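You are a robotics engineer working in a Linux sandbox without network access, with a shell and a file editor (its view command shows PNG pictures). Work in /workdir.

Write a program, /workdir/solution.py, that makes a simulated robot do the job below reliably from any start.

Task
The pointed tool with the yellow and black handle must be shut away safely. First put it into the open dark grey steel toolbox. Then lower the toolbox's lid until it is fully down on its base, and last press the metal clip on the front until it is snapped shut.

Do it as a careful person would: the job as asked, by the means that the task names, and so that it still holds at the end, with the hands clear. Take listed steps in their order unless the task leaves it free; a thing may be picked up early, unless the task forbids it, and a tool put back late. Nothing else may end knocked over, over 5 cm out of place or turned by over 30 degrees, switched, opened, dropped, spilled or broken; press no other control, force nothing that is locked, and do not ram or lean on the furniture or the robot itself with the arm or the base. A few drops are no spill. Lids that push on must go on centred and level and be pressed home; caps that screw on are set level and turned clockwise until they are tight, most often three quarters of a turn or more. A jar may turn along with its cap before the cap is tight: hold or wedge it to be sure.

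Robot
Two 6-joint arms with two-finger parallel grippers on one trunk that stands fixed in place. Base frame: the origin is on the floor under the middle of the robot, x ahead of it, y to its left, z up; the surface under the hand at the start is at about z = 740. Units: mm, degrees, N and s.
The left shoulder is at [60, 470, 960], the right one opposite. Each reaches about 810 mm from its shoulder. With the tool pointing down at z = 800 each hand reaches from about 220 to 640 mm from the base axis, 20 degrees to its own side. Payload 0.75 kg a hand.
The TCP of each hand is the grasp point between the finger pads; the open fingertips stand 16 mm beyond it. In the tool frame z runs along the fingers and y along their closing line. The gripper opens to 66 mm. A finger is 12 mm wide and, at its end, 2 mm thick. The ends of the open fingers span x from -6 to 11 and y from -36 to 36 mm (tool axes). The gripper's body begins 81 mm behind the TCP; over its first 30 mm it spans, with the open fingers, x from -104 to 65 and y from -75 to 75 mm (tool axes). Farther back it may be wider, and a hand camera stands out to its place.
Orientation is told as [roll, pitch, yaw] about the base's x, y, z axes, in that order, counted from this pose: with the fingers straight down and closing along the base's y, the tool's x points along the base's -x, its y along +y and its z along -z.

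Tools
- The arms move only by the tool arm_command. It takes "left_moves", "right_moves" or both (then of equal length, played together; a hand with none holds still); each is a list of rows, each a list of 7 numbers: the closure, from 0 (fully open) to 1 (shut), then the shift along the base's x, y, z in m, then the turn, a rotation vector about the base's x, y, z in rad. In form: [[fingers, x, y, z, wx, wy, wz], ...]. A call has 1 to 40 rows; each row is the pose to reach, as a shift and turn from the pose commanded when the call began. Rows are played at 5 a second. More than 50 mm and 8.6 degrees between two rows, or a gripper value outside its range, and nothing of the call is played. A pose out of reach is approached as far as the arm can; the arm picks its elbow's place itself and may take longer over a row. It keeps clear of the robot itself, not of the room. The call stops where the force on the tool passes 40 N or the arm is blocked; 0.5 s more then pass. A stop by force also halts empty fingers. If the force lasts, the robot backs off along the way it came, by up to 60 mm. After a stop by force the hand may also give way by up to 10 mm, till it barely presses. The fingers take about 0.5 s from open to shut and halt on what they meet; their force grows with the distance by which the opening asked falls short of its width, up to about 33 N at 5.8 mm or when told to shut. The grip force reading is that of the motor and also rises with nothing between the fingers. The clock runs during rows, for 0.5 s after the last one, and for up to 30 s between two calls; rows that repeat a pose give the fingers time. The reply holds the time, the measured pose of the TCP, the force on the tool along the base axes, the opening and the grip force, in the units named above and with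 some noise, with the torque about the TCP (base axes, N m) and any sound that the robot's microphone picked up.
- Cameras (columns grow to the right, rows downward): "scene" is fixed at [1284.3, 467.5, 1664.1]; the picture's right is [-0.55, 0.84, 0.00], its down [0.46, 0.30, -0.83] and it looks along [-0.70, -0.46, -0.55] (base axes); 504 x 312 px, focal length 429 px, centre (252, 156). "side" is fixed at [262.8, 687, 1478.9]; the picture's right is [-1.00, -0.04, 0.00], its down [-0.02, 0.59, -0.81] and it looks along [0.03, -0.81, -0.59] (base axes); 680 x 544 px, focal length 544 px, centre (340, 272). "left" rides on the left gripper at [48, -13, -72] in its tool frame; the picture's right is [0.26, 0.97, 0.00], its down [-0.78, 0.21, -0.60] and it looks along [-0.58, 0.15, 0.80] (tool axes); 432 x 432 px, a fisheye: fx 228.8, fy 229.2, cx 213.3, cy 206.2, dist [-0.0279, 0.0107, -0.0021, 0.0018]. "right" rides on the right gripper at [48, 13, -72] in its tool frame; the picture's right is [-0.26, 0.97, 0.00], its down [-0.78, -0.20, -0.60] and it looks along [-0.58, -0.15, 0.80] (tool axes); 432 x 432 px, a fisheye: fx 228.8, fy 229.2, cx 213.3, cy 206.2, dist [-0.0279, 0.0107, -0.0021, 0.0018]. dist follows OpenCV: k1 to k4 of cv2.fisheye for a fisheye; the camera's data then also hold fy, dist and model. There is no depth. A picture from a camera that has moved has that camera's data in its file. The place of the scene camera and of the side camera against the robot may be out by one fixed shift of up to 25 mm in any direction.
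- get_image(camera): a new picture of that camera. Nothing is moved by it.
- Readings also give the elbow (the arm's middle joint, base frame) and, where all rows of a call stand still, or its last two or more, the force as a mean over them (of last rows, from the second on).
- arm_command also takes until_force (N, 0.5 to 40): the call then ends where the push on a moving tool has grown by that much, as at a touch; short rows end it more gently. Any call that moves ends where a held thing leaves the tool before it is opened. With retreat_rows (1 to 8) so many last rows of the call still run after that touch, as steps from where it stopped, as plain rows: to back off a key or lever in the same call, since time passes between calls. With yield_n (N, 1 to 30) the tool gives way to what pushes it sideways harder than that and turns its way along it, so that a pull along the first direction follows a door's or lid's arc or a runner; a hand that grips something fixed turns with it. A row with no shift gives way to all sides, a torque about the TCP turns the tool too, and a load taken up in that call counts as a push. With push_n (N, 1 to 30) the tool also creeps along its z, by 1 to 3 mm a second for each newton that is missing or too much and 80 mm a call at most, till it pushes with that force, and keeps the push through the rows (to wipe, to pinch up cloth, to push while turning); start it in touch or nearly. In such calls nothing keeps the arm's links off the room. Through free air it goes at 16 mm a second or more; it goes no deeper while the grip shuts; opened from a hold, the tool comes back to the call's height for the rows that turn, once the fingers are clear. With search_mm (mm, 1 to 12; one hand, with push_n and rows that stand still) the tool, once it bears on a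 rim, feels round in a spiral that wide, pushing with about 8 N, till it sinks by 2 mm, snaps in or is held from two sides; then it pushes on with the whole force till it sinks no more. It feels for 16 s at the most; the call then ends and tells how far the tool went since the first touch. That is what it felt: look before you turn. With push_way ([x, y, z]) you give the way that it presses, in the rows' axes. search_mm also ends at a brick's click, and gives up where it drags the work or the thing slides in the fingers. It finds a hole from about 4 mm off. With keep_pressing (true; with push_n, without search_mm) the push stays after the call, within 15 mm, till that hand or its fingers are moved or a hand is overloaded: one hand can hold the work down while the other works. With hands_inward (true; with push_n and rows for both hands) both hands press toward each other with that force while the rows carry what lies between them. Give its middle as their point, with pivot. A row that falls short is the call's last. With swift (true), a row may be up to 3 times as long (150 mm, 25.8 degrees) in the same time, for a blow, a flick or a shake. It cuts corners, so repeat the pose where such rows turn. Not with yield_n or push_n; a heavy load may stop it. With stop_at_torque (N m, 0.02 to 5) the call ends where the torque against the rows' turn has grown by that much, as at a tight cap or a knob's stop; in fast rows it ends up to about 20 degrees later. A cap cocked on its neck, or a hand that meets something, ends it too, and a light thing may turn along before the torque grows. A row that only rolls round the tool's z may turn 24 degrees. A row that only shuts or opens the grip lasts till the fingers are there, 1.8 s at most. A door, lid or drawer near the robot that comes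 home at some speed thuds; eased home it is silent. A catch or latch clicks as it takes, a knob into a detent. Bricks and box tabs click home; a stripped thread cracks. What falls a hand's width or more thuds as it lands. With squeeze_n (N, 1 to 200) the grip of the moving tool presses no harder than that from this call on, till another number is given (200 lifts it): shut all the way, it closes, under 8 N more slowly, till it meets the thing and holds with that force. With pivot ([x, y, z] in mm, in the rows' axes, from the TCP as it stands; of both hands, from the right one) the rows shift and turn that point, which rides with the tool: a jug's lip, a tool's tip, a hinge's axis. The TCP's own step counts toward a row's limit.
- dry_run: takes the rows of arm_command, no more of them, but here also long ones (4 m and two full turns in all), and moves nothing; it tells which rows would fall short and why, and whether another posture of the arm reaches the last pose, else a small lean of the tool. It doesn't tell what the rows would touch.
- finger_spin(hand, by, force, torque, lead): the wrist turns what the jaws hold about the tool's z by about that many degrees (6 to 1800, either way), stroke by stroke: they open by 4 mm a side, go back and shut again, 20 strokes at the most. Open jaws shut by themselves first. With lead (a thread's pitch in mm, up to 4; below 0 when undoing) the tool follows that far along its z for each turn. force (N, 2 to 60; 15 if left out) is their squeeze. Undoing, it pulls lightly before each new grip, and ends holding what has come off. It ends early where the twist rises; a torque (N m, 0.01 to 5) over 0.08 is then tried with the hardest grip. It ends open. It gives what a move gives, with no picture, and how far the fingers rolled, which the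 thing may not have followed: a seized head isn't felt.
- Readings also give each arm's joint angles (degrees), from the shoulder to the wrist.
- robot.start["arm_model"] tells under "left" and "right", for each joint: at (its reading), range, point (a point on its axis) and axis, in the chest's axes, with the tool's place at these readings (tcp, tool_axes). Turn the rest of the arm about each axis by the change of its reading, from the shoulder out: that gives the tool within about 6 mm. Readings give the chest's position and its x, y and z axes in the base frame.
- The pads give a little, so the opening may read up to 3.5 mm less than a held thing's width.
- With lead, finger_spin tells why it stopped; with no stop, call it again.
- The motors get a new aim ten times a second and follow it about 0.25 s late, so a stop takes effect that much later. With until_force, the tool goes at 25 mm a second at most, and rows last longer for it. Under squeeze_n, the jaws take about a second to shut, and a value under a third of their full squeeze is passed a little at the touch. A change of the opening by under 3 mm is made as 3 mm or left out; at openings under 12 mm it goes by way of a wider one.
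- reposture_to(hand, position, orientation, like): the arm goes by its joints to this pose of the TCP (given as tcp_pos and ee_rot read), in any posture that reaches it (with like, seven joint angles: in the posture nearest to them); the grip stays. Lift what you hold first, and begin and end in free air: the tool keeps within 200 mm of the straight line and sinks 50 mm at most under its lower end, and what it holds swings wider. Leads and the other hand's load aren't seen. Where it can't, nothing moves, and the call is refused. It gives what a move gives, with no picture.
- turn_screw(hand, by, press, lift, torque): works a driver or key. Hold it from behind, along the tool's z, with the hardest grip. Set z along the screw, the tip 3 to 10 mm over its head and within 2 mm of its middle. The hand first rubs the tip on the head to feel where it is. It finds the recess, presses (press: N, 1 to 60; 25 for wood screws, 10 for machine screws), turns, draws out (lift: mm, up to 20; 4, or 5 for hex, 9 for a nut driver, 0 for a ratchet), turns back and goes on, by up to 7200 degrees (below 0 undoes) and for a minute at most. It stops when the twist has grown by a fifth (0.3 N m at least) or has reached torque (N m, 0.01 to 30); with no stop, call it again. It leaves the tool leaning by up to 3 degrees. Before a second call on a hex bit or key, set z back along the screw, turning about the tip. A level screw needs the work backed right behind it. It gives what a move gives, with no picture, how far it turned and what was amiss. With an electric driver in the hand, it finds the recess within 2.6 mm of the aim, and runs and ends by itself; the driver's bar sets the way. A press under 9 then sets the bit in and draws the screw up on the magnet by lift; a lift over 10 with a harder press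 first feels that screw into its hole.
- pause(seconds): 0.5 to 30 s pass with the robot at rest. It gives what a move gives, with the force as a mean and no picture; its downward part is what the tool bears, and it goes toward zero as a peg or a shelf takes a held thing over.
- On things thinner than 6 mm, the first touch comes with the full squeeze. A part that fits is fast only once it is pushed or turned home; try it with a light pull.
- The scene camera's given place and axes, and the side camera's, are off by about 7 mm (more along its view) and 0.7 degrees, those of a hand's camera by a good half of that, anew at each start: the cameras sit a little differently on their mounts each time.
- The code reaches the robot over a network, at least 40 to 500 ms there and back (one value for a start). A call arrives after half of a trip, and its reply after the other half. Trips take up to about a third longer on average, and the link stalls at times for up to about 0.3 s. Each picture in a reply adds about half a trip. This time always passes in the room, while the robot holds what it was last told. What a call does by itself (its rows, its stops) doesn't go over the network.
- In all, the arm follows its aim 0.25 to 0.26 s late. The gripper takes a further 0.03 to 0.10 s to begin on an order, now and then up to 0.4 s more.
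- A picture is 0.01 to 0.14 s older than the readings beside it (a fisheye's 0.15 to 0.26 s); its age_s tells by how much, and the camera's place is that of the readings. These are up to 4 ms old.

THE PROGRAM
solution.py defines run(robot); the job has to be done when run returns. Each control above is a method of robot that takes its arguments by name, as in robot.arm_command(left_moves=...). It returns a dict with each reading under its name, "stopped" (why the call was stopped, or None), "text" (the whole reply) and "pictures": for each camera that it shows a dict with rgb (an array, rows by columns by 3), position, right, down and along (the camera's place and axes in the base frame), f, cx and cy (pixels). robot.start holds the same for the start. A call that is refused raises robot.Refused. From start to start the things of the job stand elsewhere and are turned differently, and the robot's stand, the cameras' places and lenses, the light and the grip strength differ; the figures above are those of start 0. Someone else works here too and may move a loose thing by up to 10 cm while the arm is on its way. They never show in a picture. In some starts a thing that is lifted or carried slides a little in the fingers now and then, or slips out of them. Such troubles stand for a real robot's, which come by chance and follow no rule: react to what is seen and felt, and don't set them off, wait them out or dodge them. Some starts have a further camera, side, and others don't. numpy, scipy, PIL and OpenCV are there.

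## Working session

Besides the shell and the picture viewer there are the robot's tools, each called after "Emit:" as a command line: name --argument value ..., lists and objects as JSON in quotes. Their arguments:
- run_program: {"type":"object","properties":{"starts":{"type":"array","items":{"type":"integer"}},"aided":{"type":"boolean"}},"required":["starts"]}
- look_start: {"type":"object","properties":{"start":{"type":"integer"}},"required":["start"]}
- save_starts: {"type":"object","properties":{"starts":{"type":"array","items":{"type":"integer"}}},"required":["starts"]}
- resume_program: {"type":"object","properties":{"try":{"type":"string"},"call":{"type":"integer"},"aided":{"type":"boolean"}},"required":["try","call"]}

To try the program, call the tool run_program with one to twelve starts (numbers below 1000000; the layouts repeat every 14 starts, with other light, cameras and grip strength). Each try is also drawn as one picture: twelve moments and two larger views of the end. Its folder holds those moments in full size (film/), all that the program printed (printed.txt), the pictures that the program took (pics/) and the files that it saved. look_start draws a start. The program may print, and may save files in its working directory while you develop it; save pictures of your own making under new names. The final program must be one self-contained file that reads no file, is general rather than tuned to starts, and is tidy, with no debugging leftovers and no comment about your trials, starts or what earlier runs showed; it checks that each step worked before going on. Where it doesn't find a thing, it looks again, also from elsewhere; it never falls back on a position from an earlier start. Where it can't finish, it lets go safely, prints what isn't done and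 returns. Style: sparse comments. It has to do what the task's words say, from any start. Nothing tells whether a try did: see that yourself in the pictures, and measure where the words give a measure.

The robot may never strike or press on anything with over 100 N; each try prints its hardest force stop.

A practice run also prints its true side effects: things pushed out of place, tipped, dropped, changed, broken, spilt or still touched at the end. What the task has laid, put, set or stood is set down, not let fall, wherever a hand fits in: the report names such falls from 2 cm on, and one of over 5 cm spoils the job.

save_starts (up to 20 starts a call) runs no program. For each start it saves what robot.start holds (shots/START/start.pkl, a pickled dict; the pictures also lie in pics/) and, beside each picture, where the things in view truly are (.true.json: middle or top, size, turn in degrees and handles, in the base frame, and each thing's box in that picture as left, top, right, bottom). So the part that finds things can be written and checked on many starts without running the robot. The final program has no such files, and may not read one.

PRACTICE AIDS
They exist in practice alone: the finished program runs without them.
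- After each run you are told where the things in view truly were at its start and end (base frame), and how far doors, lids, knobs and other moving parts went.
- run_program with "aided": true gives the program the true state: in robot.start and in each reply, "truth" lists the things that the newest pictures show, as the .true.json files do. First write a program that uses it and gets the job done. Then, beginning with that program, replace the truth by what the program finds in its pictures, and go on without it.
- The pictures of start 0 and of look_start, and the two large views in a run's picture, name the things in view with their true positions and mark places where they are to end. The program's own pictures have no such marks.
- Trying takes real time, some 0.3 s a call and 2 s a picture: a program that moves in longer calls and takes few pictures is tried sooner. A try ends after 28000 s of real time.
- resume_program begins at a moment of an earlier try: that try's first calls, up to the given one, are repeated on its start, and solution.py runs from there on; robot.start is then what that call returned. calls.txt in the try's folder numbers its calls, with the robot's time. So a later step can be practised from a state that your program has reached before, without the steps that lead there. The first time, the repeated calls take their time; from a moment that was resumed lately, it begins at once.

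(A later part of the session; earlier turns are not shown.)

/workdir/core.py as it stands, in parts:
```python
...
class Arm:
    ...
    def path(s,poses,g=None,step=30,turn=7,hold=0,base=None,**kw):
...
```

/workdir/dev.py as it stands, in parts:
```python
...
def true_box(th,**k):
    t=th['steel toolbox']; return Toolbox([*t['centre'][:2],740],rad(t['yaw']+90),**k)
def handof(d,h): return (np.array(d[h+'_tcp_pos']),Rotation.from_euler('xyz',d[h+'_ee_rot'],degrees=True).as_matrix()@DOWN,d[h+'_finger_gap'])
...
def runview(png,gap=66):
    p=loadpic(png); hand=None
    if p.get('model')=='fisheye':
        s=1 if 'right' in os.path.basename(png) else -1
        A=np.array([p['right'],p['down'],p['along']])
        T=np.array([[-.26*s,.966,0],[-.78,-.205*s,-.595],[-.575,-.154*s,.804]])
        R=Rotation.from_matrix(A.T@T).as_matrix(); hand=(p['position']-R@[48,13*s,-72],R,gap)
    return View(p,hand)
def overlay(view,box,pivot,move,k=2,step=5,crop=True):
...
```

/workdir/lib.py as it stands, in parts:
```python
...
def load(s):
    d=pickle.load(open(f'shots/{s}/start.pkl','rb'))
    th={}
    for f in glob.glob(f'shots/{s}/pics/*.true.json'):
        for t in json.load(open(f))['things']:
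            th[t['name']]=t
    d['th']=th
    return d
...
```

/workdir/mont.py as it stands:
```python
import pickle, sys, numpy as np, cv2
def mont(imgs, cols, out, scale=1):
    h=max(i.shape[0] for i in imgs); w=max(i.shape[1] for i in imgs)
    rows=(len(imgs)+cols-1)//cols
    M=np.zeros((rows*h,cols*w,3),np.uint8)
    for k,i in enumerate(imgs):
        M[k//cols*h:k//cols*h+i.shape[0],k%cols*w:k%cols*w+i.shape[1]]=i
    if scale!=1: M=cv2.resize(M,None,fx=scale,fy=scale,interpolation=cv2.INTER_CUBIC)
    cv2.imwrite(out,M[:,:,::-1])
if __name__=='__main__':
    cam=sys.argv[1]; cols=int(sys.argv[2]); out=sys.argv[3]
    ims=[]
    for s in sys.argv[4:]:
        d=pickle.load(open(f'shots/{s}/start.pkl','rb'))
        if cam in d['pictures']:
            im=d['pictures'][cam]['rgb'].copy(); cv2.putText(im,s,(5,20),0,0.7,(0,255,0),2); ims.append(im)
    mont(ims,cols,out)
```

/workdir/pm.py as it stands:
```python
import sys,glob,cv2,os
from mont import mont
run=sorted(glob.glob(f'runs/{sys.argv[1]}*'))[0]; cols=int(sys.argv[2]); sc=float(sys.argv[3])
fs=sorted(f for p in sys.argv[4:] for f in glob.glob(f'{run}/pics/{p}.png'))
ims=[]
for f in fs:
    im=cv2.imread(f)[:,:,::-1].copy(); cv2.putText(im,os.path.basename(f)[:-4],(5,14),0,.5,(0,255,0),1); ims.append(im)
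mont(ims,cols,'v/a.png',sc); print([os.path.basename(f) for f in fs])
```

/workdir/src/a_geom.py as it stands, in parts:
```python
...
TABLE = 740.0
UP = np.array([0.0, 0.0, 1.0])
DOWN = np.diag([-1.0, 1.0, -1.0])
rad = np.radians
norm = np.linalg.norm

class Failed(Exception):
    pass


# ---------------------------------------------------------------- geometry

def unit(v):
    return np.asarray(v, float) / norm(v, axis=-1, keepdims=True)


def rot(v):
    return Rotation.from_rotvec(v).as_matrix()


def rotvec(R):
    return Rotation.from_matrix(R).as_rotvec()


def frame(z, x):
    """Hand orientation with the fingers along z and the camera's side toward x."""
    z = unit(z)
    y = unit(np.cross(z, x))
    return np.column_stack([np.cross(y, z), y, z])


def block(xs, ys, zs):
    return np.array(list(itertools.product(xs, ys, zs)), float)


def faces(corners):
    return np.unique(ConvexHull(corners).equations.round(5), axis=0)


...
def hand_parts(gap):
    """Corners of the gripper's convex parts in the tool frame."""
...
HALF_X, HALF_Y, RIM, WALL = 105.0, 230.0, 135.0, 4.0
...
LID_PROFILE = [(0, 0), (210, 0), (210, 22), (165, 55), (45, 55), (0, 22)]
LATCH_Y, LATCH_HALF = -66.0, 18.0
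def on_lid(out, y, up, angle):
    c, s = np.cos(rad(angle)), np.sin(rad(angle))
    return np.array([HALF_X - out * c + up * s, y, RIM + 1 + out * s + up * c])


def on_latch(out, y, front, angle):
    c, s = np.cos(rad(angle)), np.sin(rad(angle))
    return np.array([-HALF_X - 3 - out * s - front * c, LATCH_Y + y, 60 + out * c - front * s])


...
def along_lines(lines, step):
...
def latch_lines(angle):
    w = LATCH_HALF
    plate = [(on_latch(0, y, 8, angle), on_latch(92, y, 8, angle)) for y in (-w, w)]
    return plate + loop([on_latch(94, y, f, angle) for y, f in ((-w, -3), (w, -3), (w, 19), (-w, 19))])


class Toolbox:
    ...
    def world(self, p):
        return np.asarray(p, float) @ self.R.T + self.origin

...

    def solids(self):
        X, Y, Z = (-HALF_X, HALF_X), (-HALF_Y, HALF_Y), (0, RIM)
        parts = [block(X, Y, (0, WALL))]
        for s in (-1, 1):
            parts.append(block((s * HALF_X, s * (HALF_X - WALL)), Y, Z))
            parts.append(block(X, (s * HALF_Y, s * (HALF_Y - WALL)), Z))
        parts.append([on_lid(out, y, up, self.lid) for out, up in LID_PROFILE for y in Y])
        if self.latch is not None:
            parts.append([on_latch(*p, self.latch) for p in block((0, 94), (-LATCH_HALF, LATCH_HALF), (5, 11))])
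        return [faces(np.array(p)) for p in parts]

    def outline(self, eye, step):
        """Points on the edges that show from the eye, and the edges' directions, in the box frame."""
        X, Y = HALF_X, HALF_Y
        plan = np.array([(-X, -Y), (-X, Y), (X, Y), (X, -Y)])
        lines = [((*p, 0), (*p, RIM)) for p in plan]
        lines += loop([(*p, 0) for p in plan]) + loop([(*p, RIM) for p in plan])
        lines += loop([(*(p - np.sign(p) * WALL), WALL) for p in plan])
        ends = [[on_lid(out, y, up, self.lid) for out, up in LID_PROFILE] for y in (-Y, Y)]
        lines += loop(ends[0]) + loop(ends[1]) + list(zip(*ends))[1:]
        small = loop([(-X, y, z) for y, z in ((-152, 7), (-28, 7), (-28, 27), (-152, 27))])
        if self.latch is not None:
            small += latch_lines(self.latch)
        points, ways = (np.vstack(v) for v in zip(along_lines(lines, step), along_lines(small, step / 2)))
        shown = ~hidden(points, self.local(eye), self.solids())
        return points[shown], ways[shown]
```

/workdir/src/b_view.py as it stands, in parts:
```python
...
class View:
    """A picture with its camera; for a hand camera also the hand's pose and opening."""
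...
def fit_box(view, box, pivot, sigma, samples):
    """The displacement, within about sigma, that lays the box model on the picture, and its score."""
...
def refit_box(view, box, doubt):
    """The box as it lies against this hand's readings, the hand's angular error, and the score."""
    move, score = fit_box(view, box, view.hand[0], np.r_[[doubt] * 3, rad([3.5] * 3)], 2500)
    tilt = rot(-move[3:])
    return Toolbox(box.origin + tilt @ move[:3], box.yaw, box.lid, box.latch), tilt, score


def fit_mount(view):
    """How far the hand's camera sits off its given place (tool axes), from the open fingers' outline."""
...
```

View /workdir/v/a.png

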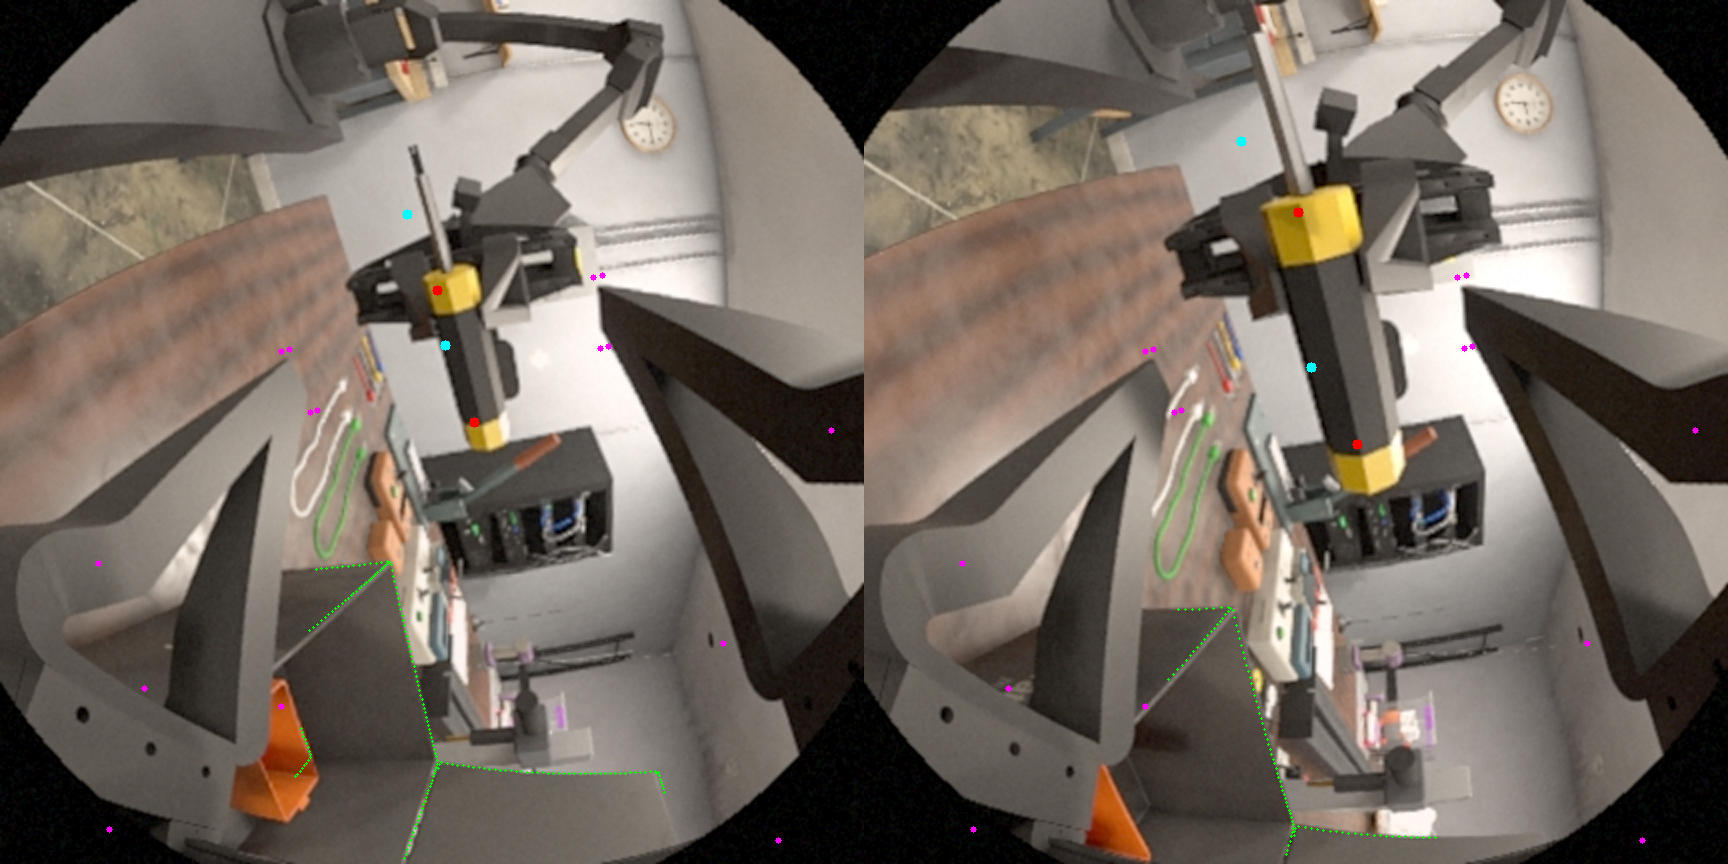

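```bash
cd /workdir && cat > src/c_arm.py <<'EOF'


# ---------------------------------------------------------------- the arms

HAND_BACK = [block((20, 70), (-35, 35), (-115, -58))]
ROOM = [faces(block((-900, 1500), (-1500, 1500), (0, TABLE))), faces(block((-400, 185), (-700, 700), (0, 835)))]


def skin(gap):
    """Points on the outside of the hand, in the tool frame."""
    points = []
    for corners in hand_parts(gap) + HAND_BACK:
        shares = np.array(list(itertools.product(np.linspace(0, 1, 5), repeat=3)))
        shares = shares[((shares == 0) | (shares == 1)).sum(1) > 1]
        order = corners[np.lexsort(np.abs(corners).T[[1, 2]] * [[1], [-1]])] if False else corners
        points.append(corners)
        points.append(along_lines(list(itertools.combinations(corners, 2)), 30)[0])
    return np.vstack(points)
EOF
cat > src/c_arm.py <<'EOF'


# ---------------------------------------------------------------- the arms

CAMERA_BODY = block((20, 70), (-35, 35), (-115, -58))
TABLE_TOP = faces(block((-900, 1500), (-1500, 1500), (0, TABLE)))
PLATFORM = faces(block((-400, 185), (-700, 700), (0, 835)))


def skin(gap):
    """Points all over the hand, in the tool frame."""
    parts = hand_parts(gap) + [CAMERA_BODY]
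    lines = [pair for corners in parts for pair in itertools.combinations(corners, 2)]
    return np.vstack(parts + [along_lines(lines, 28)[0]])


def clearance(points, solids):
    return min((points @ planes[:, :3].T + planes[:, 3]).max(1).min() for planes in solids)


def backed(pose, by):
    return pose[0] - by * pose[1][:, 2], pose[1]


def raised(pose, by):
    return pose[0] + by * UP, pose[1]


class Arm:
    JOINTS = [0, 1, 3, 4, 5, 6]

    def __init__(self, robot, name):
        self.robot, self.name = robot, name
        model = robot.start["arm_model"][name]
        chest = np.array(robot.start["chest position"])
        self.zero, self.limits = rad(model["at"])[self.JOINTS], rad(model["range"])[self.JOINTS]
        self.pivots = np.array(model["point"])[self.JOINTS] + chest
        self.axes = unit(np.array(model["axis"])[self.JOINTS])
        self.zero_pose = np.array(model["tcp"]) + chest, frame(model["tool_axes"][2], model["tool_axes"][0])
        self.shoulder = self.pivots[1]
        self.side = np.sign(self.shoulder[1])
        self.other = None
        self.box = None  # the toolbox as it lies against this arm's readings
        self.tilt = np.eye(3)  # turns the orientation that is read into the true one
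        self.tool = None  # middle and direction of the held tool, in the tool frame
        self.mount, self.mount_score = np.zeros(3), 0.25
        self.heard = ""
        self.read(robot.start)
        self.grip = float(np.clip(1 - self.gap / 66, 0, 1))

    def read(self, reply):
        self.p = np.array(reply[self.name + "_tcp_pos"], float)
        self.R = Rotation.from_euler("xyz", reply[self.name + "_ee_rot"], degrees=True).as_matrix() @ DOWN
        self.q = rad(reply[self.name + "_joint angles"])[self.JOINTS]
        self.gap = reply[self.name + "_finger_gap"]

    @property
    def pose(self):
        return self.p, self.R

    def forward(self, q):
        R, shift, pivots, axes = np.eye(3), np.zeros(3), [], []
        for pivot, axis, turn in zip(self.pivots, self.axes, rot(self.axes * (q - self.zero)[:, None])):
            pivots.append(R @ pivot + shift)
            axes.append(R @ axis)
            shift, R = shift + R @ (pivot - turn @ pivot), R @ turn
        return R @ self.zero_pose[0] + shift, R @ self.zero_pose[1], np.array(pivots), np.array(axes)

    def stretch(self, pose):
        return norm(backed(pose, 200)[0] - self.shoulder)

    def posture(self, pose, q=None):
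        """Joint angles for a pose, or None."""
        if self.stretch(pose) > 602:
            return None
        q = np.r_[self.q[0], rad([10, 90]), self.q[3:]] if q is None else q
        for _ in range(50):
            p, R, pivots, axes = self.forward(q)
            miss = np.r_[pose[0] - p, 200 * rotvec(pose[1] @ R.T)]
            if norm(miss) < 2:
                if q[4] < 0:
                    q = np.r_[q[:3], q[3] + np.pi, -q[4], q[5] + np.pi]
                q = (q + np.pi) % (2 * np.pi) - np.pi
                fine = (q > self.limits[:, 0] + 0.03).all() and (q < self.limits[:, 1] - 0.03).all() and q[4] > 0.2
                return q if fine else None
            J = np.vstack([np.cross(axes, p - pivots).T, 200 * axes.T])
            step = np.linalg.solve(J.T @ J + 100 * np.eye(6), J.T @ miss)
            q = q + step * min(1, 0.5 / np.abs(step).max())
        return None

    def strain(self, pose):
        """A cost that grows toward the end of the reach and toward the joints' limits."""
        q = self.posture(pose)
        if q is None:
            return np.inf
        room = np.degrees(min((q - self.limits[:, 0]).min(), (self.limits[:, 1] - q).min(), q[4] - 0.2))
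        return (max(self.stretch(pose) - 500, 0) / 25) ** 2 + (max(15 - room, 0) / 5) ** 2

    def solids(self):
        parts = [corners @ self.R.T + self.p for corners in hand_parts(self.gap) + [CAMERA_BODY]]
        joints = self.forward(self.q)[2][[1, 2, 4]]
        cube = block(*[(-30, 30)] * 3)
        parts += [np.vstack([a + cube, b + cube]) for a, b in zip(joints, joints[1:])]
        return [faces(corners) for corners in parts]

    def route(self, pose):
        """Poses that lead to the given one through free air."""
        goal = self.posture(pose)
        if goal is None:
            raise Failed(f"the {self.name} arm cannot reach where it has to go")
        solids = [TABLE_TOP, PLATFORM, *self.box.obstacles(), *self.other.solids()]
        points = skin(66 if self.tool is None else self.gap)
        if self.tool is not None:
            points = np.vstack([points, self.tool[0] + np.linspace(-55, TIP, 9)[:, None] * self.tool[1]])
        shares = np.linspace(0, 1, 17)[1:-1]
        ends = [clearance(points @ R.T + p, solids) for p, R in (self.pose, pose)]
        wanted = np.minimum(45, np.minimum(ends[0] + 150 * shares, ends[1] + 150 * shares[::-1]) - 10)
        turns = [self.forward(self.q + (goal - self.q) * s)[1] for s in shares]
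        inward = unit((self.shoulder - (self.p + pose[0]) / 2) * [1, 1, 0])
        best = -25, None
        for lift, draw in sorted(itertools.product((0, 50, 110, 180, -50), (0, 60, 130, -60)), key=norm):
            poses, q, spare = [], self.q, 0
            for s, R, want in zip(shares, turns, wanted):
                p = self.p + (pose[0] - self.p) * s + np.sin(np.pi * s) ** 0.7 * (lift * UP + draw * inward)
                last, q = q, self.posture((p, R), q)
                if q is None or np.abs(q - last).max() > 0.8:
                    break
                poses.append((p, R))
                spare = min(spare, clearance(points @ R.T + p, solids) - want)
            else:
                if spare > best[0] and np.abs(q - goal).max() < 0.8:
                    best = spare, poses + [pose]
                    if spare == 0:
                        break
        if best[1] is None:
            raise Failed(f"the {self.name} arm finds no free way")
        return best[1]

    def move(self, *poses, grip=None, step=30, rest=2, **options):
        """Goes in straight lines through the poses. Tells whether the call ran to its end.

        Rows are taken from the measured pose, so the lead that the soft joints need is carried over.
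        """
        self.grip = self.grip if grip is None else grip
        way = [self.pose]
        for p, R in poses:
            p0, R0 = way[-1]
            turn = rotvec(R @ R0.T)
            n = int(max(norm(p - p0) / step, norm(turn) / rad(7))) + 1
            way += [(p0 + (p - p0) * i / n, rot(turn * i / n) @ R0) for i in range(1, n + 1)]
        way += [way[-1]] * rest
        for first in range(0, len(way) - 1, 40):
            (p0, R0), *part = way[first:first + 41]
            rows = [[self.grip, *((p - p0) / 1000).tolist(), *rotvec(R @ R0.T).tolist()] for p, R in part]
            reply = self.robot.arm_command(**{self.name + "_moves": rows}, **options)
            self.read(reply)
            self.other.read(reply)
            self.heard += " ".join(line for line in reply["text"].splitlines() if line.startswith("heard"))
            if self.tool is not None and self.gap < 12:
                self.tool = None
                raise Slipped("the tool slipped out of the fingers")
            if reply["stopped"]:
                return False
        return True

    def settle(self, pose, within=3, tries=3):
        for _ in range(tries):
            if norm(self.p - pose[0]) < within and norm(rotvec(pose[1] @ self.R.T)) < rad(within / 2 + 0.5):
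                break
            self.move(pose, step=12)
        return norm(self.p - pose[0])

    def go(self, pose, within=4, **options):
        self.move(pose, **options)
        if self.settle(pose, within) > 25:
            raise Failed(f"the {self.name} arm is held up")

    def travel(self, pose, within=10, grip=None):
        for _ in range(3):
            self.move(*self.route(pose), grip=grip, step=36)
            if norm(self.p - pose[0]) < 45:
                return self.go(pose, within) if norm(self.p - pose[0]) > within else None
        raise Failed(f"the {self.name} arm is held up")

    def fingers(self, grip):
        self.move(grip=grip, rest=5)

    def look(self, reply=None):
        reply = reply or self.robot.get_image(camera=self.name)
        self.read(reply)
        picture, hand = reply["pictures"][self.name], (self.p, self.R, self.gap)
        if self.gap > 60 and self.mount_score < 0.6:
            mount, score = fit_mount(View(picture, hand))
            if score > self.mount_score:
                self.mount, self.mount_score = mount, score
        return View(picture, hand, self.mount)

    def sight_box(self, view, doubt=12):
        """Lays this arm's box on the picture. Tells whether it fits."""
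        box, tilt, score = refit_box(view, self.box, doubt)
        if score > 0.27:
            self.box, self.tilt = box, tilt
        return score > 0.27

    def aim(self, p, R):
        """The pose to ask for, so that the hand stands as given in the box frame."""
        return self.box.world(p), self.tilt.T @ self.box.R @ R
EOF
python3 - <<'EOF'
s=open('src/a_geom.py').read()
s=s.replace('''class Failed(Exception):
    pass
''','''class Failed(Exception):
    pass


class Slipped(Failed):
    pass
''')
i=s.index('    def solids(self):'); j=s.index('    def outline')
s=s[:i]+'''    def parts(self):
        X, Y, Z = (-HALF_X, HALF_X), (-HALF_Y, HALF_Y), (0, RIM)
        parts = [block(X, Y, (0, WALL))]
        for s in (-1, 1):
            parts.append(block((s * HALF_X, s * (HALF_X - WALL)), Y, Z))
            parts.append(block(X, (s * HALF_Y, s * (HALF_Y - WALL)), Z))
        parts.append(np.array([on_lid(out, y, up, self.lid) for out, up in LID_PROFILE for y in Y]))
        latch = block((0, 94), (-LATCH_HALF, LATCH_HALF), (5, 11))
        return parts + [np.array([on_latch(*p, self.latch) for p in latch])]

    def solids(self):
        return [faces(corners) for corners in self.parts()]

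    def obstacles(self):
        base = block((-HALF_X, HALF_X), (-HALF_Y, HALF_Y), (0, RIM))
        handle = [on_lid(*p, self.lid) for p in block((95, 115), (-65, 65), (55, 92))]
        return [faces(self.world(corners)) for corners in [base, handle, *self.parts()[-2:]]]

'''+s[j:]
s=s.replace('''        if self.latch is not None:
            small += latch_lines(self.latch)
''','''        small += latch_lines(self.latch)
''')
open('src/a_geom.py','w').write(s)
EOF
python3 pm.py 006_start10 3 1 '0*_right'
```

```text
['000_right.png', '006_right.png', '012_right.png', '023_right.png', '027_right.png', '031_right.png', '033_right.png', '055_right.png']
```

View /workdir/v/a.png

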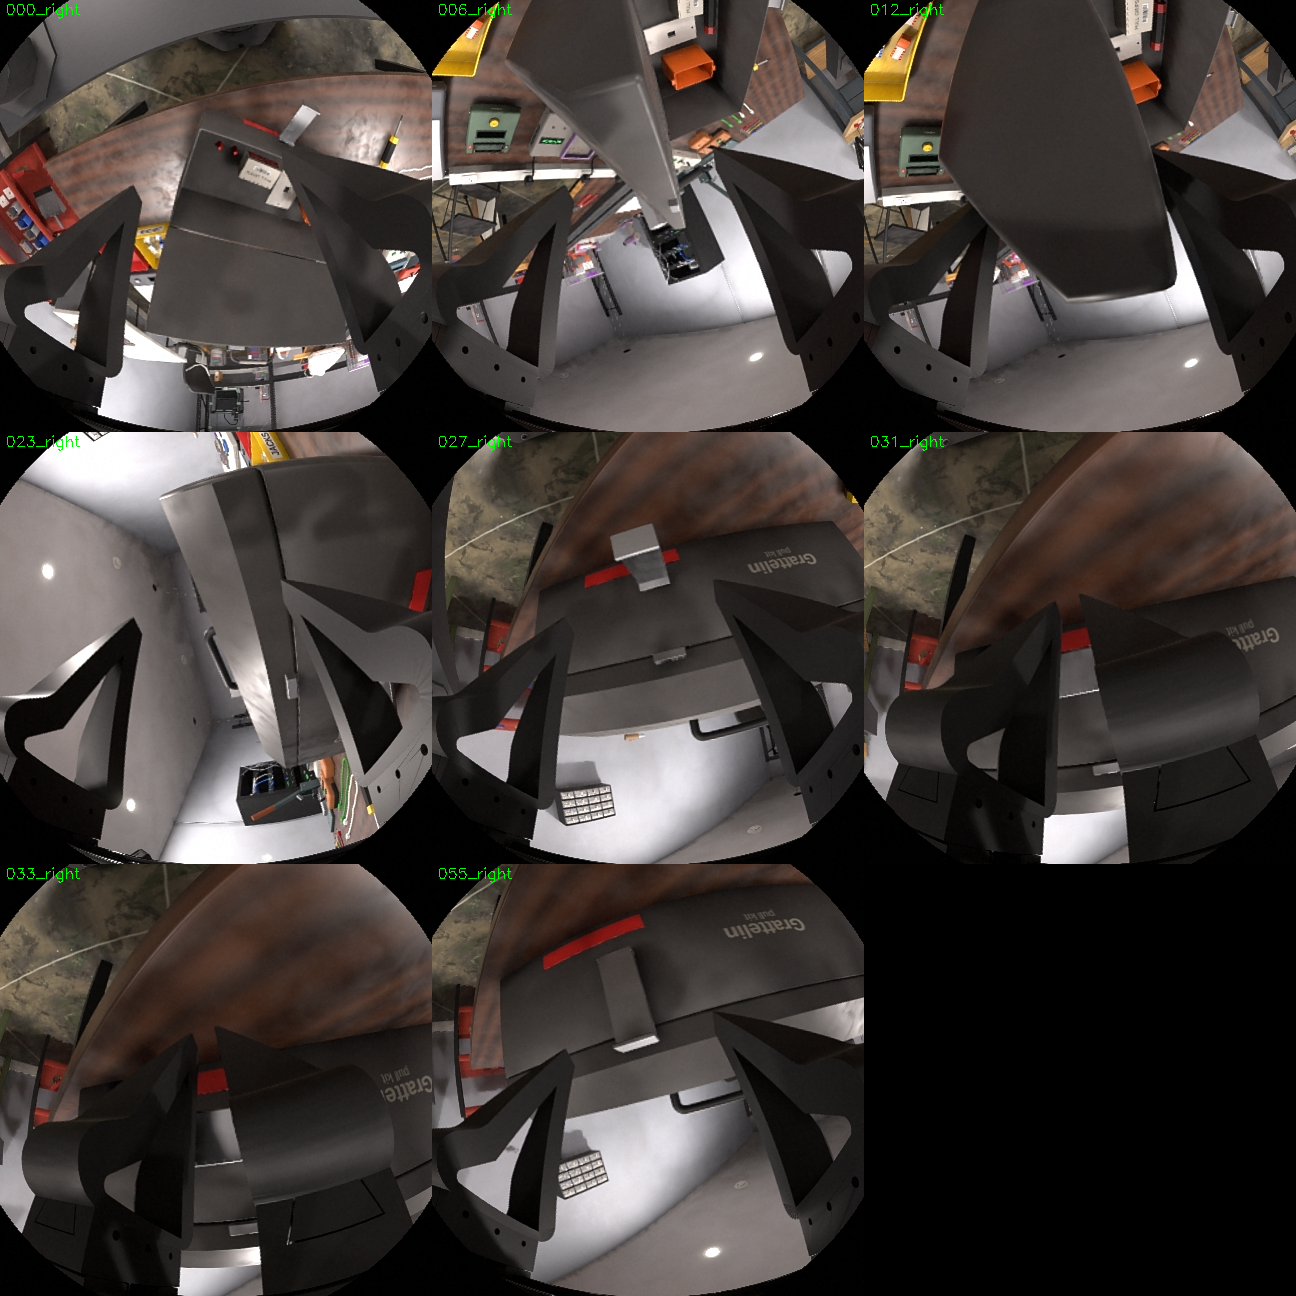

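```bash
cd /workdir && cat > t9.py <<'EOF'
from dev import *
ims=[]
for run,s in (('006_start10',10),('006_start4',4),('004_start0',0)):
    d=load(s); mr=fit_mount(View(d['pictures']['right'],handof(d,'right')))[0]
    fs=sorted(glob.glob(f'runs/{run}/pics/*_right.png')); print([os.path.basename(f)[:3] for f in fs])
    if len(fs)!=8: continue
    for k,lid,latch in ((1,105,70),(3,0,70),(4,0,70),(7,0,0)):
        v=runview(fs[k]); v.eye+=v.hand[1]@mr; box=true_box(d['th'],lid=lid,latch=latch); t0=time.time()
        mv,sc=fit_box(v,box,v.hand[0],np.r_[[12]*3,rad([3.5]*3)],2500); print(fs[k][-13:],mv[:3],np.degrees(mv[3:]),round(sc,2),round(time.time()-t0,1))
        ims.append(overlay(v,box,v.hand[0],mv,step=4))
mont(ims,4,'v/a.png',.55)
EOF
python3 t9.py
```

```text
['000', '006', '012', '023', '027', '031', '033', '055']
006_right.png [ 3.4 -6.9 10.2] [ 3.4 -0.8  0.2] 0.43 0.4
023_right.png [ -4.7 -11.3  -6.8] [-2.2  0.6 -2.8] 0.54 0.4
027_right.png [-3.  -1.8 -1.3] [ 0.3  3.3 -0.1] 0.54 0.4
055_right.png [ -3.1 -23.7  -6. ] [-0.5  2.1  3.8] 0.58 0.4
['000', '009', '011', '022', '026', '030', '032', '055']
009_right.png [-5.9 -9.   9.3] [-3.1 -6.5  0.4] 0.5 0.3
022_right.png [-2.1 10.5  7.7] [-5.1 -4.6  1.4] 0.44 0.4
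026_right.png [11.4 -6.4  2.3] [-4.4 -2.1  4.5] 0.49 0.4
055_right.png [17.1 -1.4  2.5] [-5.1 -5.   4.8] 0.48 0.3
['000', '005', '007', '017', '021', '024', '026', '030', '054']
```

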